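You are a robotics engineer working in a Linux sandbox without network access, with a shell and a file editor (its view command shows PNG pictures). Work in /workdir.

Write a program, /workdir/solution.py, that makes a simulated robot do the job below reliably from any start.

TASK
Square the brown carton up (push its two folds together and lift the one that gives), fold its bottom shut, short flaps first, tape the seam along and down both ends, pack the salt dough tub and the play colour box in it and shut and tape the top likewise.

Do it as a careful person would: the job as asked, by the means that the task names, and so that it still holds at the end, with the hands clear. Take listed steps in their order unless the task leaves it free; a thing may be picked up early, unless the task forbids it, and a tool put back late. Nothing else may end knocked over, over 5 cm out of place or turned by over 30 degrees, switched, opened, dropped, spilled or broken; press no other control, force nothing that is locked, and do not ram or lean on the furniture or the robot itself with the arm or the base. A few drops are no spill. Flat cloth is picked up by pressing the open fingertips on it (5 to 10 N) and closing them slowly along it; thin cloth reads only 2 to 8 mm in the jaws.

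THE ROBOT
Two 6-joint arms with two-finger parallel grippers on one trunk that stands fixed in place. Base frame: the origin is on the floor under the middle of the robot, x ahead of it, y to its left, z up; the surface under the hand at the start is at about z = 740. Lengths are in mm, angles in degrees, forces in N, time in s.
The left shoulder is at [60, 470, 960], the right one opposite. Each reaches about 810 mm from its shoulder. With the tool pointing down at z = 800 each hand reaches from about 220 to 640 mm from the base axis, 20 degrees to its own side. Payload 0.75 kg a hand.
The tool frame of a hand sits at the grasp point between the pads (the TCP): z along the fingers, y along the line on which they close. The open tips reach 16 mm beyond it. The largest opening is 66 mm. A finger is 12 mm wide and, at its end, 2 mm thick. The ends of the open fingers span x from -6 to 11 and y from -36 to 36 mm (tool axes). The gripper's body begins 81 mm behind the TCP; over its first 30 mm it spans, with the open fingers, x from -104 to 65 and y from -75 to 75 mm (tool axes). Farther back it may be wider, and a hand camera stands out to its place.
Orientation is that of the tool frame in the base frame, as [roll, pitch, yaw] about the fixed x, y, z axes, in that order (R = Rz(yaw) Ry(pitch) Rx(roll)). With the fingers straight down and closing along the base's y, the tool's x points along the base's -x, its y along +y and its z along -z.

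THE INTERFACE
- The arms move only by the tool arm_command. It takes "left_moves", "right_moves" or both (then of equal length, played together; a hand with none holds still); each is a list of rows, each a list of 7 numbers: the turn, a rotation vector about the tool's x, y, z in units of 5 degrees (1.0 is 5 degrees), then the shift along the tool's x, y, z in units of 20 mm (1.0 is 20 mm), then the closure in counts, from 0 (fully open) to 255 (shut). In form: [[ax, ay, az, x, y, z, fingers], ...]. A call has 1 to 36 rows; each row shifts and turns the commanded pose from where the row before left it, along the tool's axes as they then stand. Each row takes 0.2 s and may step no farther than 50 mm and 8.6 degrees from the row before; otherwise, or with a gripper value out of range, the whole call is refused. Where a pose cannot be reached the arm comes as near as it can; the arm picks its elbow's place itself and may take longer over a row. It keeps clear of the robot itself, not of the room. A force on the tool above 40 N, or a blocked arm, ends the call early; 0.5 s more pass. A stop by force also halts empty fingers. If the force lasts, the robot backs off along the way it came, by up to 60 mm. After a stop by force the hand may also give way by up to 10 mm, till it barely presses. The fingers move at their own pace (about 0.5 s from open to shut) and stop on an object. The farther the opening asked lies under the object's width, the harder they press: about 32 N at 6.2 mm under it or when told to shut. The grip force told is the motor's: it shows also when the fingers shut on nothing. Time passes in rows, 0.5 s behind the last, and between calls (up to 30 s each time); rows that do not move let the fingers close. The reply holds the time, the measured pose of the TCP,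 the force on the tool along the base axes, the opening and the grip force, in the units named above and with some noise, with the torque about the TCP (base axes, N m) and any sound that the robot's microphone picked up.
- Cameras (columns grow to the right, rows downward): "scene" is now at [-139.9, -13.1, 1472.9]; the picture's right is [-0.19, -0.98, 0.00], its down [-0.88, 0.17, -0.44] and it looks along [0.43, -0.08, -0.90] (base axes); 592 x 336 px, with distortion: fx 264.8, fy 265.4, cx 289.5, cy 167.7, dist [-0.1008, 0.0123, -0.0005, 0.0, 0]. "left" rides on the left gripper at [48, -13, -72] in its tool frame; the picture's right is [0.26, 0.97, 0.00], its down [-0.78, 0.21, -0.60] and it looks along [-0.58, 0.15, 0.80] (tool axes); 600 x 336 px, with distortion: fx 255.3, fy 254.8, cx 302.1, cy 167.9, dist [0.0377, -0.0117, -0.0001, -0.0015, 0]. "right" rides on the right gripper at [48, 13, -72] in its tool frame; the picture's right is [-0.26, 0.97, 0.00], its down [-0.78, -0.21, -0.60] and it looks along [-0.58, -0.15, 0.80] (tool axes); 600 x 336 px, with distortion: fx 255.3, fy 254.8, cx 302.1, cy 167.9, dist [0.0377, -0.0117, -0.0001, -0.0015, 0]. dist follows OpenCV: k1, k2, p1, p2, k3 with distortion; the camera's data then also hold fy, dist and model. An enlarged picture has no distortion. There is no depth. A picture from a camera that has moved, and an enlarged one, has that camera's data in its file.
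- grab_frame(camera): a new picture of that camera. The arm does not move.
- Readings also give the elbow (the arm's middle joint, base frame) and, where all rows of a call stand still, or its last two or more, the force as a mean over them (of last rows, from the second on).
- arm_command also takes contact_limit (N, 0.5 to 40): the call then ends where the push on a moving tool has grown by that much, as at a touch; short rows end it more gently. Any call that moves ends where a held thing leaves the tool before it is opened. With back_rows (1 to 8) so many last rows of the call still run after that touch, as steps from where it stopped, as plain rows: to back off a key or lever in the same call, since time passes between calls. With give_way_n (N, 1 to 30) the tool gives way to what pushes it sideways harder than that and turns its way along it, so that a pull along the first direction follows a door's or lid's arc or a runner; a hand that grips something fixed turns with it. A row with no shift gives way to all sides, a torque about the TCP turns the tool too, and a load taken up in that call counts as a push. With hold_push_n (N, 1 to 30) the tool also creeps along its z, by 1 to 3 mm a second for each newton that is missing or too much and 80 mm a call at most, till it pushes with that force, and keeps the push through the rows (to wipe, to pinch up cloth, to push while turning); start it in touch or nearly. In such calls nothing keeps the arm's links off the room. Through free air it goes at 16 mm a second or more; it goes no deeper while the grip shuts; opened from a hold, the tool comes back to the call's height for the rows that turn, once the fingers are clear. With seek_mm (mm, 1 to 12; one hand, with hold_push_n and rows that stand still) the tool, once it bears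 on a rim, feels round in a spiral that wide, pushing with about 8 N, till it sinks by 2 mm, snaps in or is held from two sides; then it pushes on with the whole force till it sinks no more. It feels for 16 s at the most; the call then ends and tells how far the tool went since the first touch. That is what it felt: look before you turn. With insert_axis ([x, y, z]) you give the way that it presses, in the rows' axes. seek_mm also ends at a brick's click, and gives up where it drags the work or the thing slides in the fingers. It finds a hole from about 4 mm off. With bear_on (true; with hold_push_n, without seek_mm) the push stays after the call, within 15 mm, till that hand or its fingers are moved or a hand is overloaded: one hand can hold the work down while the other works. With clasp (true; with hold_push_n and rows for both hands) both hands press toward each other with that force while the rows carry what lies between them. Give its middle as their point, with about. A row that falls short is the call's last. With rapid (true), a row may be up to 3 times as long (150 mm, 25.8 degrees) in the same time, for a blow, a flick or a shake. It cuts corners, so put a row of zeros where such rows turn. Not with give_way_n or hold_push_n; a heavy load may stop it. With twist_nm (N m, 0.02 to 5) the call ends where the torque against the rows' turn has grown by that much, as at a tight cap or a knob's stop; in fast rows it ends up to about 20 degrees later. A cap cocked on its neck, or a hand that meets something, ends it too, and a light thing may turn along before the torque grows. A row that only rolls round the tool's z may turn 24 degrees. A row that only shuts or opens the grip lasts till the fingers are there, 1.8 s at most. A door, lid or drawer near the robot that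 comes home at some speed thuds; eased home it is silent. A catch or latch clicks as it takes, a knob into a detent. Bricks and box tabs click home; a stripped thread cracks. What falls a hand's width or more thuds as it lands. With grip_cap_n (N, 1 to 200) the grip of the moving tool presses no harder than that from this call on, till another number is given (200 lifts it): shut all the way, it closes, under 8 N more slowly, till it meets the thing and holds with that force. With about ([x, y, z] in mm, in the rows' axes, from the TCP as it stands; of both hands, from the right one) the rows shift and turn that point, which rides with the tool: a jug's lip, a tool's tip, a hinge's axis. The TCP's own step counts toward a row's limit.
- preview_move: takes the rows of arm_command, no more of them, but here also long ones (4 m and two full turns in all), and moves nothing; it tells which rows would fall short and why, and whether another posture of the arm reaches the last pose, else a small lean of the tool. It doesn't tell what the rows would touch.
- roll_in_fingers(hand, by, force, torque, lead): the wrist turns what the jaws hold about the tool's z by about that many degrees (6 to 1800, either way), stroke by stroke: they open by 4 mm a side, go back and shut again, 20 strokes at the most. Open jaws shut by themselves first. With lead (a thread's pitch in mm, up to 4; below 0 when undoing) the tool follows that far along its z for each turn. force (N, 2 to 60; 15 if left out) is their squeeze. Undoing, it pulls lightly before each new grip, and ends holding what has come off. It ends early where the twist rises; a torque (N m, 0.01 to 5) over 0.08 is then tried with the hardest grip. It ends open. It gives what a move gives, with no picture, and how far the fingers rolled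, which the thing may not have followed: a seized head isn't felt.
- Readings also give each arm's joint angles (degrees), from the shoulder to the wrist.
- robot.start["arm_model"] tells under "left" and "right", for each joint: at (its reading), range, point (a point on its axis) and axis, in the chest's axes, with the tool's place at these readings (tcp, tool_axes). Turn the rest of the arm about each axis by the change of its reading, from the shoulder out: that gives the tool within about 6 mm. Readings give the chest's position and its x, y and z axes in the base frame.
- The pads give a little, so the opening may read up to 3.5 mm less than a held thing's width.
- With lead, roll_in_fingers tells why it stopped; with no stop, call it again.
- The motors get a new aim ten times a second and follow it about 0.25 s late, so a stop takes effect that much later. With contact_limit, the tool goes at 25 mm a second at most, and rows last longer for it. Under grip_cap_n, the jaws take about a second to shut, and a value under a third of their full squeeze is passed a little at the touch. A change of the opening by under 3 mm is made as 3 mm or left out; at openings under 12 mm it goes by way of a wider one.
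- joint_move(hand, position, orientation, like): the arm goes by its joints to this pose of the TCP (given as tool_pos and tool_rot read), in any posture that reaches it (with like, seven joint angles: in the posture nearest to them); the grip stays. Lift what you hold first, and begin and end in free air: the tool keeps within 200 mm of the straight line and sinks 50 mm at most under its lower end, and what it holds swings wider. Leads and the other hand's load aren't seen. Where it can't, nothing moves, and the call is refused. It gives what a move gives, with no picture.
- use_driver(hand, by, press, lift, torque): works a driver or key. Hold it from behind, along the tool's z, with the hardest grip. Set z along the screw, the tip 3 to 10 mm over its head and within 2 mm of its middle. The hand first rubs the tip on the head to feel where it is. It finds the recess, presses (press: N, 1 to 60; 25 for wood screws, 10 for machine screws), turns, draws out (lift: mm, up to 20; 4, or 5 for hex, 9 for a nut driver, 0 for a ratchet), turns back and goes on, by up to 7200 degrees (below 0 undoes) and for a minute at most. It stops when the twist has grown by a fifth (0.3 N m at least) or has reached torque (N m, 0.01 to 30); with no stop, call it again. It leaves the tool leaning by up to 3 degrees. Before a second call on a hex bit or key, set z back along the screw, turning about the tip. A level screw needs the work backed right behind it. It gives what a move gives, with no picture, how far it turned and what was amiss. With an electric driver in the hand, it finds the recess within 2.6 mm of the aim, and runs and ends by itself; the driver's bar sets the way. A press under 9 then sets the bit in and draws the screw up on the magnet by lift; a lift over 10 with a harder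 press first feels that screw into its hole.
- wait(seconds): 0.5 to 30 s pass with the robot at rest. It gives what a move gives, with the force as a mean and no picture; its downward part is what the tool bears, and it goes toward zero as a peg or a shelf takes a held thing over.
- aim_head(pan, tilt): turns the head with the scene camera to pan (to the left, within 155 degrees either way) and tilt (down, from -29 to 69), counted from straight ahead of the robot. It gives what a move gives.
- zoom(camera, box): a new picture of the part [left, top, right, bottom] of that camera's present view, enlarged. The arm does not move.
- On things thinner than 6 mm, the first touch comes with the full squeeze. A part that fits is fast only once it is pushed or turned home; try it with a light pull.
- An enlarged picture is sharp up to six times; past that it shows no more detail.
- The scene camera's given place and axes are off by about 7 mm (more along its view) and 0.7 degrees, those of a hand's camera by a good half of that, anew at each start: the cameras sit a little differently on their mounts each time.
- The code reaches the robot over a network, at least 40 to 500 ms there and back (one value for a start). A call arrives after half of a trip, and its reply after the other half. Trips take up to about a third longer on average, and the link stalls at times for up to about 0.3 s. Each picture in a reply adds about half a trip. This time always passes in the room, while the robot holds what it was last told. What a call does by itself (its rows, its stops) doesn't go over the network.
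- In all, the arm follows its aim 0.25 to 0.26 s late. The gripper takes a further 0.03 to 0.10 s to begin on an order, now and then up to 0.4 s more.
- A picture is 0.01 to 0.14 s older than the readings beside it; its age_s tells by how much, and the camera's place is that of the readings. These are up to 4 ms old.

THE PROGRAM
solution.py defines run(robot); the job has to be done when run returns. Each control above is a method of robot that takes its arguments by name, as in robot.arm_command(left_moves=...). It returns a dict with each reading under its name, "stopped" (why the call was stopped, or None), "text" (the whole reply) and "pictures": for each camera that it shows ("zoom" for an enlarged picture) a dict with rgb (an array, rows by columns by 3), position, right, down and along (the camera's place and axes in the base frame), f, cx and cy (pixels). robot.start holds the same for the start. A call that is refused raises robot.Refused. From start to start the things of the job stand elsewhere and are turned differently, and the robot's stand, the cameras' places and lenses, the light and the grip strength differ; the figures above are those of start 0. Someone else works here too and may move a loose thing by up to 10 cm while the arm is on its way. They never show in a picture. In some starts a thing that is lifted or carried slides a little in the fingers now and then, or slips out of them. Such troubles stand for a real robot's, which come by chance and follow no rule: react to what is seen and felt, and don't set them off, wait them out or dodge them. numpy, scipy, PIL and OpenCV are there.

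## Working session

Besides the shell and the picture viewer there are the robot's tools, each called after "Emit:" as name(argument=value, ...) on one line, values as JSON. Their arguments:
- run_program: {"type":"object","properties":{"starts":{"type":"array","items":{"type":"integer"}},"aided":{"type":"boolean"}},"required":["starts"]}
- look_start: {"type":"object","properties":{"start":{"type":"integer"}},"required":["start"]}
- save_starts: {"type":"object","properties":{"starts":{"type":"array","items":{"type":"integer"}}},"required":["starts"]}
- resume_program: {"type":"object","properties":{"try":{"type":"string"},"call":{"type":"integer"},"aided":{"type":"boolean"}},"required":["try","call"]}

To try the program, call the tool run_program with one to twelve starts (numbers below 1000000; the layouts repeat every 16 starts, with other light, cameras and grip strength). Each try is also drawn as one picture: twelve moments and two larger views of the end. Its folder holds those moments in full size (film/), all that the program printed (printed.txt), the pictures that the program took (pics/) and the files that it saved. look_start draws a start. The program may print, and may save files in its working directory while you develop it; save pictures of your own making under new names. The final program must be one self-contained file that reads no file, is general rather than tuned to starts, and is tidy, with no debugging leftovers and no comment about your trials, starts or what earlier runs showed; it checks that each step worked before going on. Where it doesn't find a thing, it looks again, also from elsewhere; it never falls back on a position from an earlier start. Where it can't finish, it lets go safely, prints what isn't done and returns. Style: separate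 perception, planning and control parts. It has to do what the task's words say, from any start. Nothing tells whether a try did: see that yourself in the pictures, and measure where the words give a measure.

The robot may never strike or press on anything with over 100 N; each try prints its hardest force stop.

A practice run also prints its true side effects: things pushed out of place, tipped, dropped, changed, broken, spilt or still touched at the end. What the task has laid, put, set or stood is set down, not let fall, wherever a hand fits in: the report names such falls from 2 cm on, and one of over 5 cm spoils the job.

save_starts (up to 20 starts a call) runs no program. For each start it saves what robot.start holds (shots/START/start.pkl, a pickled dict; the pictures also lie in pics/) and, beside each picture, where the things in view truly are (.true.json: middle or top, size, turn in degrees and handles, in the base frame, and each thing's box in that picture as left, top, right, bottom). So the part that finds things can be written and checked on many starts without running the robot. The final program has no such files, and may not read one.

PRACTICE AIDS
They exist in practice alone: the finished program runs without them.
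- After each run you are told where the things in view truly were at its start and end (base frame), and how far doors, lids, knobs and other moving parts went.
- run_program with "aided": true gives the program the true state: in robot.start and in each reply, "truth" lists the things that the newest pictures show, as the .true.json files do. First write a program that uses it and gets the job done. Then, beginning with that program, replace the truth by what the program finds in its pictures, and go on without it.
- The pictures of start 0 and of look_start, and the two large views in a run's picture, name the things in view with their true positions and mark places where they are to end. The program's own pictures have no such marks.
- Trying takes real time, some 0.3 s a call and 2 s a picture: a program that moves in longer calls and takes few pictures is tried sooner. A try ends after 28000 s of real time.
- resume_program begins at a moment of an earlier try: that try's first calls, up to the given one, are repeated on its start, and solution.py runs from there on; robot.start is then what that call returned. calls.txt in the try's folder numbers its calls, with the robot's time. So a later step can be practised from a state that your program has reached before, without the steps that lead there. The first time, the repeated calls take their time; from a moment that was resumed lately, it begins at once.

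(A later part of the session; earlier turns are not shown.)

```bash
cd /workdir && cat src/a_base.py src/d_things.py src/c_calibration.py
```

```text
"""Square up a flat carton, shut and tape its bottom, pack it, shut and tape its top."""
from copy import copy
from itertools import combinations, product

import cv2
import numpy as np
from scipy.optimize import least_squares, minimize
from scipy.sparse import coo_matrix
from scipy.sparse.csgraph import connected_components
from scipy.spatial.transform import Rotation

# ======================================================================== geometry

X, Y, Z = np.eye(3)
HANDS = ('left', 'right')


class Failed(Exception):
    """A step did not work and cannot be made good."""


class Stopped(Failed):
    """A move ended early: the hand met something, or lost what it held."""


def vec(*values):
    return np.array(values, float)


def unit(v):
    v = np.asarray(v, float)
    return v / np.linalg.norm(v)


def sind(a):
    return np.sin(np.radians(a))


def cosd(a):
    return np.cos(np.radians(a))


def wrap(angle, period=360.0):
    return (angle + period / 2) % period - period / 2


def turn(rotvec):
    """Rotation matrix of a rotation vector given in degrees."""
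    return Rotation.from_rotvec(np.radians(np.asarray(rotvec, float))).as_matrix()


def rotvec(R):
    return np.degrees(Rotation.from_matrix(R).as_rotvec())


def frame(z, y):
    """Orientation whose z axis is z and whose y axis is as near to y as can be."""
    z = unit(z)
    y = unit(np.asarray(y, float) - z * np.dot(y, z))
    return np.column_stack([np.cross(y, z), y, z])


class Pose:
    """A rigid placement: position p in mm and orientation R."""

    def __init__(self, p=(0, 0, 0), R=np.eye(3)):
        self.p, self.R = np.array(p, float), np.array(R, float)

    def __call__(self, *local):
        return self.p + self.R @ np.ravel(local)

    def __mul__(self, other):
        return Pose(self(other.p), self.R @ other.R)

    def __add__(self, shift):
        return Pose(self.p + np.asarray(shift, float), self.R)

    def __sub__(self, shift):
        return self + -np.asarray(shift, float)

    def inverse(self):
        return Pose(-self.R.T @ self.p, self.R.T)

    def turned(self, rotation, centre):
        R = turn(rotation)
        return Pose(centre + R @ (self.p - centre), R @ self.R)

    def toward(self, other, share):
        return Pose(self.p + (other.p - self.p) * share,
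                    self.R @ turn(rotvec(self.R.T @ other.R) * share))


DOWN = frame(-Z, Y)
TIP, OUTER, INNER = vec(0, 0, 16), vec(0, -33, 16), vec(8, 33, 16)


def at(point, R, local=TIP):
    """The tool pose that puts a point of the tool at a point of the room."""
    return Pose(np.asarray(point, float) - R @ np.asarray(local, float), R)


# ======================================================================== arm model

SHOULDER = {'left': vec(60, 470, 960), 'right': vec(60, -470, 960)}
UPPER_ARM, FOREARM, HAND, ELBOW_BEND = 305.9, 300.0, 199.7, 11.23
MIRROR = {'left': vec(-1, 1, 1, -1, 1, -1), 'right': np.ones(6)}
JOINT_LOW = vec(-175, -104, 2, -175, -105, -175)
JOINT_HIGH = vec(175, 70, 178, 175, 126, 175)
STIFFNESS = vec(85, 300, 250, 200, 200, 15) * np.pi / 180
PLAY_FIXED, PLAY_PER_LEVER = vec(0.32, 0.19, 0.55, 0.2, 0.15, 0.36), vec(0, 1.55, 0, 0, 0, 0)
SAG_PER_LEVER = vec(0, 3.05, 2.0, 4.8, 2.0, 0)
MASS_SHARES = np.array([[0, 0.35, 0, 0, 0, 0], [0, 0.25, 0.5, 0, 0, 0], [0, 0.4, 0.5, 1, 1, 0]])


def about_z(a):
    c, s = cosd(a), sind(a)
    return np.array([[c, -s, 0], [s, c, 0], [0, 0, 1]])


def about_y(a):
    c, s = cosd(a), sind(a)
    return np.array([[c, 0, s], [0, 1, 0], [-s, 0, c]])


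def forward(hand, q):
    """Tool pose, joint axes and a point on each axis at the joint angles q."""
    waist = about_z(q[0])
    upper = waist @ about_y(q[1])
    fore = upper @ about_y(q[2])
    rolled = fore @ about_z(q[3])
    pitched = rolled @ about_y(q[4])
    tool = pitched @ about_z(q[5])
    base = SHOULDER[hand]
    elbow = base + upper @ vec(sind(ELBOW_BEND), 0, cosd(ELBOW_BEND)) * UPPER_ARM
    wrist = elbow + fore[:, 2] * FOREARM
    axes = np.array([Z, waist[:, 1], waist[:, 1], fore[:, 2], rolled[:, 1], tool[:, 2]])
    return Pose(wrist + tool[:, 2] * HAND, tool), axes, np.array([base, base, elbow, wrist, wrist, wrist])


def inverse(hand, pose, near=None):
    """Joint angles for a tool pose, in the wrist posture nearest to near; None if out of reach."""
    w = pose.p - pose.R[:, 2] * HAND - SHOULDER[hand]
    cos_elbow = (w @ w - UPPER_ARM ** 2 - FOREARM ** 2) / (2 * UPPER_ARM * FOREARM)
    if abs(cos_elbow) > 1:
        return None
    elbow = np.degrees(np.arccos(cos_elbow))
    waist = np.degrees(np.arctan2(w[1], w[0]))
    shoulder = np.degrees(np.arctan2(np.hypot(w[0], w[1]), w[2])
                          - np.arctan2(FOREARM * sind(elbow), UPPER_ARM + FOREARM * cosd(elbow))) - ELBOW_BEND
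    M = (about_z(waist) @ about_y(shoulder + elbow + ELBOW_BEND)).T @ pose.R
    roll, pitch, spin = np.degrees([np.arctan2(M[1, 2], M[0, 2]), np.arccos(np.clip(M[2, 2], -1, 1)),
                                    np.arctan2(M[2, 1], -M[2, 0])])
    q = vec(waist, shoulder, elbow + ELBOW_BEND, roll, pitch, spin)
    if near is None:
        return q
    flipped = vec(*q[:3], wrap(roll + 180), -pitch, wrap(spin + 180))
    return min((q, flipped), key=lambda c: np.abs(wrap(c - near)).sum())


def within_reach(hand, pose):
    """The pose itself or, if the arm is too short for it, the nearest one that it reaches."""
    wrist = pose.p - pose.R[:, 2] * HAND - SHOULDER[hand]
    return pose - unit(wrist) * max(0, np.linalg.norm(wrist) - UPPER_ARM - FOREARM + 2.5)


def joint_margin(hand, pose, near=None):
    """Degrees left to the nearest joint limit or to the stretched elbow; below zero if out of reach."""
    q = inverse(hand, pose, near)
    if q is None:
        return -99.0
    return min((q - JOINT_LOW).min(), (JOINT_HIGH - q).min(), q[2] - ELBOW_BEND - 8)


def yielding(hand, q, push):
    """How far each joint trails its command: by load when the tool exerts push, and by friction."""
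    pose, axes, points = forward(hand, q)
    moment = lambda place, force: np.einsum('ij,ij->i', axes, np.cross((place - points) / 1000, force))
    masses = points[2], points[3], points[3] + pose.R[:, 2] * 100
    lever = sum(share * moment(place, -Z) for share, place in zip(MASS_SHARES, masses))
    return moment(pose.p, push) / STIFFNESS - SAG_PER_LEVER * lever, PLAY_FIXED + PLAY_PER_LEVER * np.abs(lever)


# ======================================================================== the things' shapes

TABLE = 740.0
LENGTH, WIDTH, HEIGHT, FLAP, BOARD = 200.0, 140.0, 96.0, 70.0, 3.5
LONG_CREASE, SHORT_CREASE = 380.0, 260.0
TUB_RADIUS, TUB_HEIGHT, BOX_SIZE = 28.0, 63.0, vec(95, 45, 50)
ROLLER, ROLLER_RADIUS = vec(141.5, -50.5, 0), 12.0


def block(low, high):
    return np.array([[x, y, z] for x in (low[0], high[0]) for y in (low[1], high[1]) for z in (low[2], high[2])], float)


def cylinder(x, y, radius, low, high):
    return np.array([[x + radius * cosd(a), y + radius * sind(a), z] for a in range(0, 360, 15) for z in (low, high)])


def placed(pose, solids):
    return [solid @ pose.R.T + pose.p for solid in solids]


def upright(x, y, yaw=0.0, z=TABLE):
    return Pose((x, y, z), about_z(yaw))


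def heading(pose):
    return np.degrees(np.arctan2(pose.R[1, 0], pose.R[0, 0]))


def close_to(one, other, distance, angle):
    return np.linalg.norm((one.p - other.p)[:2]) < distance and abs(wrap(heading(one) - heading(other))) < angle


class Thing:
    """A thing that lies on the table: its body, and the coloured parts that it is known by."""

    def __init__(self, name, body, colours, marks, anchor, symmetry, zone, printed=False):
        self.name, self.body, self.colours, self.marks = name, body, colours, marks or body
        self.anchor, self.symmetry, self.zone, self.printed = vec(*anchor), symmetry, zone, printed


TUB = Thing('salt dough tub', [cylinder(0, 0, TUB_RADIUS, 0, TUB_HEIGHT)], ['purple'],
            [cylinder(0, 0, TUB_RADIUS, TUB_HEIGHT - 9, TUB_HEIGHT)], (0, 0, 60), None, 'left')
BOX = Thing('play colour box', [block(BOX_SIZE * (-0.5, -0.5, 0), BOX_SIZE * (0.5, 0.5, 1))], ['yellow'],
            None, (0, 0, 28), 180, 'left', printed=True)
FLAT_CARTON = Thing('brown carton', [block((-118, -240, 3), (118, 100, 9))], ['card'], None, (0, -70, 6), 180, 'middle')
GUN_MIDDLE, GUN_WEIGHT = 29.0, 4.5
GUN_HANDLE, GUN_TOE = vec(-50, -18, -5), vec(150, -18, -29)
GUN_RED = [block((-154, -28, -16), (-31, -8, 16)), cylinder(35, 10, 35.5, 25, 28)]
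GUN_ROLL = [cylinder(35, 10, 52, -24, 26)]
GUN_TAPE = [np.vstack([cylinder(*ROLLER[:2], ROLLER_RADIUS, -24, 24), [(80, 35, -24), (80, 35, 24)]])]
GUN_NOSE = [block((80, -63, -29), (154, -26, 25))]
GUN = Thing('tape gun', placed(Pose(GUN_MIDDLE * Z), GUN_RED + GUN_ROLL + GUN_NOSE), ['red'],
            placed(Pose(GUN_MIDDLE * Z), GUN_RED), (-93, -18, 33), 360, 'right')


def lying_tube(angle):
    """The carton on its front wall, its side walls raised by angle, in the flat carton's frame."""
    up, out = vec(0, -cosd(angle), sind(angle)), vec(0, sind(angle), cosd(angle)) * BOARD
    left, right = vec(0, LENGTH / 2, BOARD), vec(0, -LENGTH / 2, BOARD)
    section = [left - BOARD * Z, left + out, right - BOARD * Z, right - out]
    section += [point + WIDTH * up for point in (left + BOARD * Z, left + out, right + BOARD * Z, right - out)]
    return [np.array([point + x * X for point in section for x in (-HEIGHT / 2 - FLAP, HEIGHT / 2 + FLAP)])]


OPEN_END, CREASED_END, SHUT_END = (0, 0), (25, 0), (90, 90)


def carton_parts(upper, lower, skew=0.0):
    """The standing carton's walls and flaps about its middle; upper and lower are the short and the long flaps' angles."""
    parts = []
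    for yaw in (0, 90, 180, 270):
        long = yaw % 180 > 0
        out, half, crease = (WIDTH / 2, LENGTH / 2, HEIGHT / 2 + 1) if long else (LENGTH / 2, WIDTH / 2, HEIGHT / 2 - 3)
        side = [block((out, -half - 1, -crease), (out + BOARD, half + 1, crease))]
        for end, angles in ((1, upper), (-1, lower)):
            flap = block((0, 3 - half, 0), (BOARD, half - 3, FLAP)) @ about_y(-angles[long]).T
            side.append((flap + (out, 0, crease)) * (1, 1, end))
        parts += [part @ about_z(yaw).T for part in side]
    return [part + np.outer(part[:, 1], X) * sind(skew) for part in parts]


LID, RIM = HEIGHT / 2 + 3, HEIGHT / 2 + 1 + FLAP
HALF_SIZE = vec(LENGTH / 2 + BOARD, WIDTH / 2 + BOARD, LID)


# ======================================================================== perception: cameras

class View:
    """A picture and the camera that took it."""

    def __init__(self, picture):
        self.rgb = np.ascontiguousarray(picture['rgb'])
        self.pose = Pose(picture['position'], np.column_stack([picture[k] for k in ('right', 'down', 'along')]))
        self.focal = vec(picture['f'], picture.get('fy', picture['f']))
        self.centre = vec(picture['cx'], picture['cy'])
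        self.distortion = np.array(picture.get('dist', np.zeros(5)), float)
        self.size = vec(*self.rgb.shape[1::-1])

    def matrix(self):
        return np.array([[self.focal[0], 0, self.centre[0]], [0, self.focal[1], self.centre[1]], [0, 0, 1]])

    def rays(self, pixels):
        """Unit rays through pixels, in the camera's axes."""
        flat = cv2.undistortPointsIter(np.reshape(pixels, (-1, 1, 2)).astype(float), self.matrix(), self.distortion,
                                       None, None, (cv2.TERM_CRITERIA_COUNT, 20, 0)).reshape(-1, 2)
        rays = np.column_stack([flat, np.ones(len(flat))])
        return rays / np.linalg.norm(rays, axis=1, keepdims=True)

    def project(self, points):
        local = (np.asarray(points, float) - self.pose.p) @ self.pose.R
        flat = local[..., :2] / np.maximum(local[..., 2:], 1e-6)
        r2 = np.minimum((flat ** 2).sum(-1, keepdims=True), 3.0)
        k1, k2, p1, p2 = self.distortion[:4]
        bent = flat * (1 + k1 * r2 + k2 * r2 ** 2 + 2 * (flat @ vec(p2, p1))[..., None]) + r2 * vec(p2, p1)
        return bent * self.focal + self.centre

    def at_height(self, pixels, z):
        """The points at height z that show at these pixels."""
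        rays = self.rays(pixels) @ self.pose.R.T
        return self.pose.p + rays * ((z - self.pose.p[2]) / rays[:, 2:])


class Calibration:
    """Zero errors of the arms' joints and of the cameras' mounts, from pictures of the same things."""

    SPREAD = np.r_[np.tile([1.5, 0.5, 0.5, 3, 2, 3, 2.5, 2.5, 2.5, 0.3, 0.3, 0.3], 2), 4, 4, 7, 0.5, 0.5, 0.5]

    def __init__(self):
        self.values = np.zeros(len(self.SPREAD))

    def joints(self, hand, values=None):
        start = 12 * HANDS.index(hand)
        return (self.values if values is None else values)[start:start + 6]

    def camera(self, name, told, q, values=None):
        """The true pose of a camera from its told pose and the told joint angles of its arm."""
        values = self.values if values is None else values
        if name == 'scene':
            return told * Pose(values[24:27], turn(values[27:30]))
        mount = values[12 * HANDS.index(name) + 6:][:6]
        return (forward(name, q + self.joints(name, values))[0] * forward(name, q)[0].inverse()
                * told * Pose(mount[:3], turn(mount[3:])))

    def fit(self, shots):
        """Fit to shots of (camera, view, joint angles). Gives how many good sightings each shot has."""
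        owner, rays, pixel, pairs = self.matches(shots)

        def lines(values, chosen):
            poses = [self.camera(name, view.pose, q, values) for name, view, q in shots]
            origins, turns = np.array([p.p for p in poses]), np.array([p.R for p in poses])
            return origins[owner[chosen]], np.einsum('nij,nj->ni', turns[owner[chosen]], rays[chosen])

        def misses(values, chosen, track):
            return triangulate(*lines(values, chosen), track, pixel[chosen])

        def adjust(chosen, track, scale):
            for _ in range(4):
                miss = misses(self.values, chosen, track)[1]
                size = np.sqrt(np.bincount(track, (miss ** 2).sum(1)) / np.bincount(track))[track]
                weight = np.repeat(1 / (scale * (1 + (size / scale) ** 2)), 3)
                steps = np.eye(len(self.values)) * self.SPREAD * 1e-3
                slope = np.column_stack([(misses(self.values + s, chosen, track)[1] - miss).ravel() * 1e3 for s in steps])
                A, b = slope * weight[:, None], miss.ravel() * weight
                self.values = self.values - self.SPREAD * np.linalg.solve(
                    A.T @ A + np.eye(len(self.values)), A.T @ b + self.values / self.SPREAD)

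        for scale in (16, 8, 4, 2, 1, 0.6):
            points, miss = misses(self.values, pairs.ravel(), np.repeat(np.arange(len(pairs)), 2))
            good = ((np.linalg.norm(miss, axis=1).reshape(-1, 2).max(1) < 2.5 * scale)
                    & (points > (150, -900, 650)).all(1) & (points < (1100, 900, 1150)).all(1))
            if good.sum() < 20:
                return np.zeros(len(shots), int)
            adjust(pairs[good].ravel(), np.repeat(np.arange(good.sum()), 2), scale)
        links = coo_matrix((np.ones(good.sum()), pairs[good].T), shape=(len(owner),) * 2)
        chosen = np.unique(pairs[good])
        group = connected_components(links, directed=False)[1]
        for limit in (6, 3, 1.5):
            track = np.unique(group[chosen], return_inverse=True)[1]
            chosen = chosen[np.linalg.norm(misses(self.values, chosen, track)[1], axis=1) < limit]
            chosen = chosen[np.bincount(group[chosen])[group[chosen]] > 1]
            adjust(chosen, np.unique(group[chosen], return_inverse=True)[1], limit / 2.5)
        return np.bincount(owner[chosen], minlength=len(shots))

    @staticmethod
    def matches(shots):
        """Features of all shots: whose they are, their rays, a pixel's angle, and the pairs that look alike."""
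        sift = cv2.SIFT_create(900, contrastThreshold=0.02)
        greys = [cv2.cvtColor(view.rgb, cv2.COLOR_RGB2GRAY) for _, view, _ in shots]
        owner, rays, pixel, marks = [], [], [], []
        for i, (name, view, _) in enumerate(shots):
            mask = None
            if name != 'scene':
                lightest = np.max([g for g, shot in zip(greys, shots) if shot[0] == name], axis=0)
                fingers = lightest < 0.55 * np.percentile(lightest, 80)
                mask = 1 - cv2.dilate(fingers.astype(np.uint8), np.ones((13, 13), np.uint8))
            keys, looks = sift.detectAndCompute(greys[i], mask)
            if len(keys) > 1:
                marks.append((len(owner), name, np.sqrt(looks / looks.sum(1, keepdims=True))))
                owner += [i] * len(keys)
                rays += list(view.rays([key.pt for key in keys]))
                pixel += [max(1, key.size / 6) / view.focal[0] for key in keys]
        pairs = [np.zeros((0, 2), int)]
        for (first, one, a), (second, other, b) in combinations(marks, 2):
            if not one == other == 'scene':
                distance = np.sqrt(np.maximum(2 - 2 * a @ b.T, 0))
                rows, best, nearest = np.arange(len(a)), distance.argmin(1), np.partition(distance, 1, axis=1)
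                sure = (nearest[:, 0] < 0.8 * nearest[:, 1]) & (distance.argmin(0)[best] == rows)
                pairs.append(np.column_stack([first + rows[sure], second + best[sure]]))
        return np.array(owner), np.array(rays), np.array(pixel), np.vstack(pairs)


def triangulate(origins, directions, track, pixel):
    """The point nearest to the lines of each track, and by how many pixels each line misses it."""
    across = np.eye(3) - directions[:, :, None] * directions[:, None, :]
    distance = np.full(len(track), 500.0)
    for _ in range(2):
        weighted = across / ((distance * pixel) ** 2)[:, None, None]
        A, b = np.zeros((track.max() + 1, 3, 3)), np.zeros((track.max() + 1, 3))
        np.add.at(A, track, weighted)
        np.add.at(b, track, np.einsum('nij,nj->ni', weighted, origins))
        points = np.linalg.solve(A + 1e-9 * np.eye(3), b[..., None])[..., 0]
        distance = np.maximum(np.einsum('ni,ni->n', points[track] - origins, directions), 100)
    return points, np.einsum('nij,nj->ni', across, points[track] - origins) / (distance * pixel)[:, None]
```

```bash
cd /workdir && cat src/e_sight.py src/b_control.py
```

```text
# ======================================================================== perception: colours and outlines

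PALETTE = {'table': (0, 0), 'grey': (0.13, -0.08), 'card': (0.36, -0.47), 'roll': (0.56, -0.92),
           'yellow': (0.22, -0.98), 'red': (1.2, -0.25), 'purple': (0.52, 0.57), 'blue': (-0.63, 0.55)}
ZONES = {'left': block((220, -100, TABLE), (700, 480, TABLE)), 'middle': block((180, -440, TABLE), (740, 220, TABLE)),
         'right': block((220, -760, TABLE), (720, -180, TABLE))}
BEHIND = block((480, -340, TABLE), (800, 120, TABLE + 60))


def tint(rgb):
    """Red and blue against green, and brightness, all as logarithms."""
    light = np.log(np.asarray(rgb, np.float32) + 4)
    return np.stack([light[..., 0] - light[..., 1], light[..., 2] - light[..., 1], light.max(-1)], -1)


def tints(view, table):
    """The tint of each pixel against that of the table."""
    return tint(cv2.GaussianBlur(view.rgb.astype(np.float32), (0, 0), 0.9)) - table


def table_tint(views):
    """The tint of the table top, which is the bluest of what fills much of it."""
    grid = np.stack(np.meshgrid(np.arange(290, 500, 6), np.arange(-450, 450, 6), TABLE), -1).reshape(-1, 3)
    samples = []
    for view in views:
        pixels = view.project(grid).round().astype(int)
        pixels = pixels[(pixels >= 0).all(1) & (pixels < view.size).all(1)]
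        samples.append(tint(cv2.blur(view.rgb, (3, 3))[pixels[:, 1], pixels[:, 0]]))
    samples = np.vstack(samples)
    samples = samples[samples[:, 2] > np.percentile(samples[:, 2], 90) - 0.45]
    blueness = samples[:, 1] - samples[:, 0]
    return np.median(samples[blueness > np.percentile(blueness, 85) - 0.1], axis=0)


class Evidence:
    """For each pixel of a view, how far it speaks for (1) or against (-1) a thing of some colours being there."""

    def __init__(self, view, table, colours, neutral=()):
        seen = tints(view, table)
        distance = {name: np.hypot(seen[..., 0] - u, seen[..., 1] - v) for name, (u, v) in PALETTE.items()}
        nearest = lambda names: np.min([distance[name] for name in names], axis=0)
        own, other = nearest(colours), nearest([name for name in PALETTE if name not in colours])
        self.view, self.weights = view, np.clip(2 * (other - own) / (other + own), -1, 1)
        self.weights[(seen[..., 2] < -0.55) & (nearest(('grey', 'table')) < np.minimum(own, 0.25))] = 0
        if neutral:
            self.weights[nearest(neutral) <= np.minimum(own, other)] = 0

    def outline(self, solids):
        """The weights round the solids' outline, and a mask of the outline within them."""
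        corners = [self.view.project(solid) for solid in solids]
        low = np.clip(np.floor(np.vstack(corners).min(0)), 0, self.view.size - 1).astype(int)
        high = np.clip(np.ceil(np.vstack(corners).max(0)), 0, self.view.size - 1).astype(int) + 1
        window = self.weights[low[1]:high[1], low[0]:high[0]]
        mask = np.zeros(window.shape, np.uint8)
        for points in corners:
            hull = cv2.convexHull(np.clip((points - low) * 16, -1e5, 1e5).round().astype(np.int32))
            cv2.fillConvexPoly(mask, hull, 1, cv2.LINE_8, 4)
        return window, mask.view(bool)

    def score(self, solids):
        window, mask = self.outline(solids)
        return float(window[mask].sum())

    def share(self, solids):
        """The shares of the solids' outline that speak for and against them."""
        window, mask = self.outline(solids)
        inside = window[mask] if mask.any() else np.zeros(1)
        return float((inside > 0.2).mean()), float((inside < -0.2).mean())

    def fill_print(self, size, near=None):
        """Take no notice of specks of other colours, up to this size in mm."""
        point = self.view.at_height(self.view.size / 2, TABLE)[0] if near is None else near
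        distance = (point - self.view.pose.p) @ self.view.pose.R[:, 2]
        width = 2 * int(size * self.view.focal[0] / np.clip(distance, 90, 1000) / 2) + 3
        self.weights = cv2.morphologyEx(self.weights, cv2.MORPH_CLOSE,
                                        cv2.getStructuringElement(cv2.MORPH_ELLIPSE, (width, width)))

    def overrule(self, solids, weight):
        window, mask = self.outline(solids)
        window[mask] = weight

    def discount(self, backdrop):
        """Take no notice of the colour where an earlier view from the same place showed it already."""
        mapping = backdrop.view.matrix() @ backdrop.view.pose.R.T @ self.view.pose.R @ np.linalg.inv(self.view.matrix())
        before = cv2.warpPerspective(cv2.dilate(backdrop.weights, np.ones((3, 3))), mapping, self.weights.shape[::-1],
                                     flags=cv2.WARP_INVERSE_MAP | cv2.INTER_LINEAR, borderValue=-1)
        self.weights[(before > -0.2) & (self.weights > 0)] = 0

    def blobs(self, z, least_area):
        """Where the patches of the colour lie, if they are at height z and as large as that (in mm2)."""
        count, _, stats, centres = cv2.connectedComponentsWithStats((self.weights > 0.3).astype(np.uint8))
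        places = self.view.at_height(centres[1:], z) if count > 1 else np.zeros((0, 3))
        areas = stats[1:, cv2.CC_STAT_AREA] * (np.linalg.norm(places - self.view.pose.p, axis=1) / self.view.focal[0]) ** 2
        return places[areas > least_area]


def best_fit(score, starts, steps, rounds=2):
    """The values near the best of the starts that score the highest."""
    values, steps = np.array(max(starts, key=score), float), np.asarray(steps, float)
    for size in 0.4 ** np.arange(rounds):
        simplex = np.vstack([np.zeros(len(steps)), np.eye(len(steps))]) * size
        values = values + steps * minimize(
            lambda change: -score(values + steps * change), simplex[0], method='Nelder-Mead',
            options=dict(initial_simplex=simplex - size / 3, xatol=0.02, fatol=1e9, adaptive=len(steps) > 3)).x
    return values


def locate(thing, view, table, near=None):
    """The likeliest place of a thing on the table in one view, and whether it truly shows there."""
    evidence = Evidence(view, table, thing.colours)
    if thing.printed:
        evidence.fill_print(22, near and near(0, 0, BOX_SIZE[2]))
    count = 3 if thing.symmetry else 2
    marks = lambda values: placed(upright(*values), thing.marks)
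    if near is None:
        starts = [(*(place - about_z(yaw) @ thing.anchor)[:2], yaw)[:count]
                  for place in evidence.blobs(TABLE + thing.anchor[2], 800) if 150 < place[0] < 750
                  for yaw in (np.arange(-0.5, 0.5, 1 / 24) * thing.symmetry if thing.symmetry else [0])]
    else:
        starts = [(*near.p[:2], heading(near))[:count]]
    if not starts:
        return None, False
    values = best_fit(lambda values: evidence.score(marks(values)), starts, [12, 12, 8][:count], rounds=3)
    shown, against = evidence.share(marks(values))
    return upright(*values), shown > 0.45 and against < 0.22


def held_gun(view, table, tool, hold):
    """The tool's pose in the frame of the gun that it holds, starting from a guess; None if no gun shows there."""
    red, whole = Evidence(view, table, ['red']), Evidence(view, table, ['red', 'roll', 'card'])
    changed = lambda values: hold.turned(values[0] * Y, GUN_HANDLE) + values[1] * X
    parts = lambda values, solids: placed(tool * changed(values).inverse(), solids)
    score = lambda values: red.score(parts(values, GUN_RED)) + whole.score(parts(values, GUN_RED + GUN_ROLL + GUN_TAPE))
    values = best_fit(score, list(product(range(-20, 21, 5), range(-45, 16, 10))), (6, 10), 3)
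    shown, against = whole.share(parts(values, GUN_ROLL + GUN_TAPE))
    return changed(values) if shown > 0.6 and against < 0.15 else None


class TableMap:
    """Where things other than the job's own stand on the table, where its near edge is and where the leaflets begin."""

    CELL, CORNER, SHAPE = 4.0, vec(100, -760), (175, 350)

    def __init__(self, views, table, own_solids):
        grid = np.moveaxis(np.indices(self.SHAPE), 0, -1) * self.CELL + self.CORNER
        taken = np.ones(self.SHAPE, np.uint8)
        for view in views:
            seen = tints(view, table)
            own = np.zeros(seen.shape[:2], np.uint8)
            for solid in own_solids:
                cv2.fillConvexPoly(own, cv2.convexHull(view.project(solid).round().astype(np.int32)), 1)
            bare = (np.hypot(seen[..., 0], seen[..., 1]) < 0.075) & (seen[..., 2] > -0.85)
            bare |= cv2.dilate(own, np.ones((13, 13), np.uint8)) > 0
            pixels = view.project(np.dstack([grid, np.full(self.SHAPE, TABLE)])).round().astype(int)
            shown = (pixels >= 0).all(-1) & (pixels < view.size).all(-1)
            taken[shown] = ~bare[pixels[shown, 1], pixels[shown, 0]]
        taken = cv2.morphologyEx(taken, cv2.MORPH_OPEN, np.ones((3, 3), np.uint8))
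        x, y = grid[:, 0, 0], grid[0, :, 1]
        self.edge = float(np.percentile(x[np.argmin(taken[:, abs(y) < 300], axis=0)], 70))
        taken[x < self.edge + 16] = 0
        boards = cv2.morphologyEx(cv2.morphologyEx(taken, cv2.MORPH_CLOSE, np.ones((5, 5), np.uint8)), cv2.MORPH_OPEN,
                                  np.ones((20, 40), np.uint8)) * (x[:, None] > 440)
        self.taken, self.back_line = taken, np.where(boards.any(0), x[np.argmax(boards, axis=0)], x[-1])

    def cells(self, points):
        index = np.round((np.asarray(points)[..., :2] - self.CORNER) / self.CELL).astype(int)
        return np.clip(index, 0, np.array(self.SHAPE) - 1)

    def back(self, low, high):
        """The nearest x at which a leaflet begins between two values of y."""
        first, last = self.cells([(0, low), (0, high)])[:, 1]
        return float(self.back_line[first:last + 1].min())


# ======================================================================== perception: looking

class Eyes:
    """Takes pictures and finds the job's things in them."""

    def __init__(self, rig):
        self.rig, self.calibration, self.tints = rig, Calibration(), {}
        self.overview = self.backdrop = None

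    def shot(self, camera, box=None):
        """The camera's name, its picture as the robot tells it, and the told joint angles of its arm."""
        if box is None:
            picture = self.rig.call('grab_frame', camera=camera)['pictures'][camera]
        else:
            picture = self.rig.call('zoom', camera=camera, box=[int(v) for v in box])['pictures']['zoom']
        arm = self.rig.arms.get(camera)
        return camera, View(picture), arm and arm.measured_joints() - arm.zero

    def corrected(self, shot):
        camera, view, q = shot
        view = copy(view)
        view.pose = self.calibration.camera(camera, view.pose, q)
        return view

    def calibrate(self, shots):
        """Learn the joints' zeros, the cameras' places and the colour of the light. False if too little was seen."""
        sightings = self.calibration.fit(shots)
        for camera in ('scene', *HANDS):
            chosen = [i for i, shot in enumerate(shots) if shot[0] == camera]
            if sightings[chosen].sum() < 100:
                return False
            self.tints[camera] = table_tint([self.corrected(shots[i]) for i in chosen])
        self.overview = self.view('scene')
        return True

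    def view(self, camera):
        return self.corrected(self.shot(camera))

    def zoom(self, solids, margin=12):
        """An enlarged view from the head that takes in these solids."""
        pixels, size = self.overview.project(np.vstack(solids)), self.overview.size
        scale = np.clip(((np.ptp(pixels, axis=0) + 2 * margin) / size).max(), 1 / 6, 1)
        low = np.clip((pixels.min(0) + pixels.max(0) - size * scale) / 2, 0, size * (1 - scale))
        return self.corrected(self.shot('scene', [*low, *(low + size * scale)]))

    def find(self, thing, camera='scene', near=None):
        """Where a thing stands on the table; None if this camera does not show it."""
        table = self.tints[camera]
        if camera != 'scene':
            place, shows = locate(thing, self.view(camera), table, near)
            return place if shows else None
        for zone in [None] * (near is not None) + sorted(ZONES, key=lambda name: name != thing.zone):
            place = locate(thing, self.zoom([ZONES[zone]], 0), table)[0] if zone else near
            if place is not None:
                place, shows = locate(thing, self.zoom(placed(place, thing.body)), table, place)
                if shows:
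                    return place
        return None

    def fit(self, shape, starts, steps, colours=('card',), neutral=()):
        """The values of a shape that fit the head's view the best; None if the shape does not show."""
        view = self.zoom([solid for start in starts for solid in shape(*start)], 22)
        evidence = Evidence(view, self.tints['scene'], colours, neutral)
        evidence.discount(self.backdrop)
        values = best_fit(lambda values: evidence.score(shape(*values)), starts, steps, rounds=3)
        shown, against = evidence.share(shape(*values))
        return values if shown > 0.45 and against < 0.12 else None

    def tube(self, near):
        """The place of the lying carton and the angle that its walls are raised by."""
        shape = lambda x, y, yaw, angle: placed(upright(x, y, yaw), lying_tube(np.clip(angle, 0, 135)))
        starts = [(near.p[0], near.p[1] + dy, heading(near), angle) for dy in range(-60, 61, 20) for angle in range(2, 120, 11)]
        values = self.fit(shape, starts, (12, 12, 6, 10))
        return (None, None) if values is None else (upright(*values[:3]), np.clip(values[3], 0, 135))

    def carton(self, near, upper, lower):
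        """The place of the standing carton's middle, with its upper and lower flaps at these angles."""
        place = lambda x, y, yaw: upright(x, y, yaw, TABLE + (LID if lower == SHUT_END else RIM))
        starts = [(near.p[0] + dx, near.p[1] + dy, heading(near) + yaw, 0)
                  for dx, dy, yaw in product((-25, 0, 25), (-25, 0, 25), range(-90, 90, 15))]
        values = self.fit(lambda x, y, yaw, skew: placed(place(x, y, yaw), carton_parts(upper, lower, np.clip(skew, -14, 14))),
                          starts, (12, 12, 6, 4), ('card', 'roll'), ('yellow', 'purple'))
        return None if values is None else place(*values[:2], 112 + wrap(values[2] - 112, 180))

    def taped(self, carton, ends=True):
        """Whether tape shows, against the card on both sides, all along the seam on top and down the near end."""
        view = self.zoom(placed(carton, [block(HALF_SIZE * (-1, -1, 0), HALF_SIZE)]), 12)
        seen = cv2.blur(tints(view, self.tints['scene']), (7, 7))[..., :2]
        tint_at = lambda *point: seen[tuple(np.clip(view.project(carton(*point)[None])[0], 0, view.size - 1).astype(int)[::-1])]
        places = [(along, LID, 0.15) for along in range(-80, 81, 20)] + [(HALF_SIZE[0], 24, 0.045)] * ends
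        return all(np.linalg.norm(tint_at(along, 0, z) - tint_at(along, across, z)) > contrast
                   for along, z, contrast in places for across in (-48, 48))

    def inside(self, thing, carton):
        """Whether the tub or the box shows within the open carton."""
        mouth = placed(carton, [block((-LENGTH / 2, -WIDTH / 2, RIM), (LENGTH / 2, WIDTH / 2, RIM))])
        return Evidence(self.zoom(mouth), self.tints['scene'], thing.colours).share(mouth)[0] > 0.012

    def gun_hold(self, tool, guess):
        """The pose of the tool in the frame of the gun that hangs from it."""
        return held_gun(self.zoom(placed(tool * guess.inverse(), GUN_RED + GUN_TAPE), 22), self.tints['scene'], tool, guess)

    def note_backdrop(self, table_map):
        """Remember where the leaflets behind the work are printed in the carton's colour."""
        self.backdrop = Evidence(self.zoom([BEHIND], 0), self.tints['scene'], ['card'])
        self.backdrop.overrule([block((0, -900, TABLE), (table_map.back(-250, 0) + 4, 900, TABLE))], -1)

    def table_map(self, places):
        own = [solid for thing, place in places.items() for solid in placed(place, thing.body)]
        views = [self.view('scene')] + [self.zoom([ZONES[zone]], 0) for zone in ('middle', 'left')]
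        return TableMap(views, self.tints['scene'], own)


# ======================================================================== control

OPEN, SHUT = 0, 255
RESTING_FORCE, SINKING_FORCE = vec(0, 0, -1.7), 4.5


def closure(opening):
    return int(SHUT * (1 - opening / 66))


class Arm:
    """What the program knows of one arm: its aim, its command and the play in its joints."""

    def __init__(self, hand, reading):
        self.hand, self.zero = hand, np.zeros(6)
        self.read(reading)
        self.closure, self.push = OPEN if self.opening > 60 else SHUT, np.zeros(3)
        self.rebase()

    def read(self, reading):
        get = lambda name: np.array(reading[f'{self.hand}_{name}'], float)
        told = Pose(get('tool_pos'), Rotation.from_euler('xyz', get('tool_rot'), degrees=True).as_matrix())
        self.force, self.opening = get('wrist_force'), float(get('opening'))
        self.q = get('joint angles')[[0, 1, 3, 4, 5, 6]] * MIRROR[self.hand] + self.zero
        self.pose = forward(self.hand, self.q)[0] * self.told(self.q).inverse() * told

    def told(self, q):
        """The pose that the motors tell, and must be told, when the joints truly stand at q."""
        return forward(self.hand, q - self.zero)[0]

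    def felt_command(self):
        """Where the command must stand, to judge by the measured pose and the motors' force."""
        q = self.measured_joints()
        return self.told(q + yielding(self.hand, q, RESTING_FORCE - self.force)[0])

    def measured_joints(self):
        q = inverse(self.hand, self.pose, self.q)
        return self.q if q is None else q

    def rebase(self, command=None):
        """Aim at the measured pose, after the robot has set its command by itself."""
        self.aim, self.q_aim, self.trim = self.pose, self.measured_joints(), np.zeros(6)
        self.command, self.unsure = command or self.felt_command(), command is None
        lead, friction = yielding(self.hand, self.q_aim, self.push)
        q = inverse(self.hand, self.command, self.q_aim)
        self.play = np.zeros(6) if q is None else np.clip(wrap(q + self.zero - self.q_aim - lead) / friction, -1, 1)

    def row_to(self, aim):
        """One row that brings the tool to aim, allowing for load and friction in the joints."""
        q = inverse(self.hand, within_reach(self.hand, aim), self.q_aim)
        self.play = np.clip(self.play + wrap(q - self.q_aim) / 0.15, -1, 1)
        self.aim, self.q_aim = aim, q
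        lead, friction = yielding(self.hand, q, self.push)
        return self.row(self.told(q + lead + friction * self.play + self.trim))

    def row(self, command):
        """The row that takes the command there, or as far that way as a row may go."""
        step = self.command.inverse() * command
        shift, spin = step.p, rotvec(step.R)
        shift = shift * min(1, 49.5 / max(np.linalg.norm(shift), 1e-9))
        spin = spin * min(1, 8.5 / max(np.linalg.norm(spin), 1e-9))
        self.command = self.command * Pose(shift, turn(spin))
        return [*map(float, spin / 5), *map(float, shift / 20), int(self.closure)]

    def point(self, local=TIP):
        return self.pose(local)


class Rig:
    """The robot's two arms and its cameras."""

    def __init__(self, robot):
        self.robot = robot
        self.arms = {hand: Arm(hand, robot.start) for hand in HANDS}
        self.left, self.right = self.arms['left'], self.arms['right']
        self.reply = self.readings = robot.start
        self.heard = ''

    def call(self, name, **arguments):
        self.reply = getattr(self.robot, name)(**arguments)
        self.heard += self.reply['text'].partition('heard:')[2].partition('\n')[0]
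        if 'left_tool_pos' in self.reply:
            self.readings = self.reply
            for arm in self.arms.values():
                arm.read(self.reply)
        return self.reply

    def set_zeros(self, calibration):
        for hand, arm in self.arms.items():
            arm.zero = calibration.joints(hand)
            arm.read(self.readings)
            arm.rebase(arm.command)

    def swing(self, arm, pose):
        """Go to a pose by the joints, through free air."""
        q = inverse(arm.hand, within_reach(arm.hand, pose))
        command = arm.told(q + yielding(arm.hand, q, arm.push)[0])
        self.call('joint_move', hand=arm.hand, position=command.p.tolist(),
                  orientation=Rotation.from_matrix(command.R).as_euler('xyz', degrees=True).tolist(),
                  like=np.insert(q * MIRROR[arm.hand], 2, 0).tolist())
        if self.reply['stopped']:
            self.recover(arm)
            raise Stopped('a swing was stopped')
        arm.rebase(command)

    def move(self, paths, step=30.0, spin=6.0, ease=True, **options):
        """Lead one arm or both through lists of poses, in step with each other."""
        paths = {arm: [path] if isinstance(path, Pose) else list(path) for arm, path in paths.items()}
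        legs = max(len(path) for path in paths.values())
        last = {arm: arm.aim for arm in paths}
        moments = []
        for leg in range(legs):
            goal = {arm: path[min(leg, len(path) - 1)] for arm, path in paths.items()}
            length = max(max(np.linalg.norm(goal[arm].p - last[arm].p) / step,
                             np.linalg.norm(rotvec(last[arm].R.T @ goal[arm].R)) / spin) for arm in paths)
            count = max(1, int(np.ceil(length - 1e-6)))
            shares = list(np.arange(1, count + 1) / count)
            if ease and leg == legs - 1 and length * step / count > 12:
                shares.insert(-1, 1 - 0.2 / count)
            moments += [{arm: last[arm].toward(goal[arm], share) for arm in paths} for share in shares]
            last = goal
        for first in range(0, len(moments), 36):
            self.play(moments[first:first + 36], **options)

    def travel(self, goals, **options):
        """Go straight to far poses, each wrist turning the way round that its joints allow."""
        paths = {}
        for arm, goal in goals.items():
            q = inverse(arm.hand, within_reach(arm.hand, goal))
            paths[arm] = [at(arm.aim(TIP) + (goal(TIP) - arm.aim(TIP)) * share,
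                             forward(arm.hand, arm.q_aim + (q - arm.q_aim) * share)[0].R) for share in (1 / 3, 2 / 3, 1)]
        self.move(paths, **options)

    def play(self, moments, **options):
        """Send one call's worth of aims."""
        rows = {f'{arm.hand}_moves': [arm.row_to(moment[arm]) for moment in moments] for arm in moments[0]}
        reply = self.call('arm_command', **rows, **options)
        if reply['stopped']:
            self.recover(*moments[0])
            raise Stopped(reply['stopped'])
        for arm in moments[0]:
            if f'{arm.hand} hand out of reach' in reply['text']:
                arm.rebase()

    def recover(self, *moved):
        """Take up the commands again after a stop. A hand that was only holding something down presses again."""
        others_reset = "row's line" not in self.reply['stopped']
        for arm in self.arms.values():
            aim = arm.aim
            if arm in moved or others_reset:
                arm.rebase()
            if arm not in moved and others_reset and arm.push.any():
                self.call('arm_command', **{f'{arm.hand}_moves': [arm.row_to(aim) for _ in range(2)]})

    def resync(self, arm):
        """In free air, tell the arm its command anew if a stop has left that uncertain."""
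        if arm.unsure:
            self.swing(arm, arm.aim)

    def settle(self, *arms, within=1.5, tries=3):
        """Trim the joints till the tool rests where it is aimed."""
        for _ in range(tries):
            off = [arm for arm in arms if np.linalg.norm(arm.point() - arm.aim(TIP)) > within]
            if not off:
                break
            for arm in off:
                error = wrap(arm.q_aim - arm.measured_joints())
                wrong = np.abs(error) > 0.07
                back = wrong & (error * arm.play < 0)
                arm.trim += np.where(wrong, error, 0)
                arm.play = np.where(back, np.sign(error) * 0.7, arm.play)
            self.play([{arm: arm.aim for arm in off}])

    def grip(self, arm, closure, **options):
        arm.closure = closure
        self.call('arm_command', **{f'{arm.hand}_moves': [[0, 0, 0, 0, 0, 0, int(closure)]]}, **options)
        return arm.opening

    def press(self, arm, push):
        """Stand still and exert this force."""
        arm.push = np.array(push, float)
        self.move({arm: [arm.aim, arm.aim]})

    def touch(self, arm, depth, force=3.5):
        """Sink straight down, by depth at the most, till the tool meets something. True if it did."""
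        friction_to_come = max(0.0, SINKING_FORCE - arm.push[2] - arm.force[2])
        rows = [arm.row(arm.command - 4 * Z) for _ in range(int(np.ceil(depth / 4)))]
        stopped = self.call('arm_command', **{f'{arm.hand}_moves': rows}, contact_limit=force + friction_to_come)['stopped']
        if not stopped:
            arm.rebase(arm.command)
        elif "row's line" in stopped:
            arm.rebase(arm.command + (arm.felt_command().p - arm.command.p) * Z)
        else:
            arm.rebase()
        arm.unsure = True
        return bool(stopped)
```

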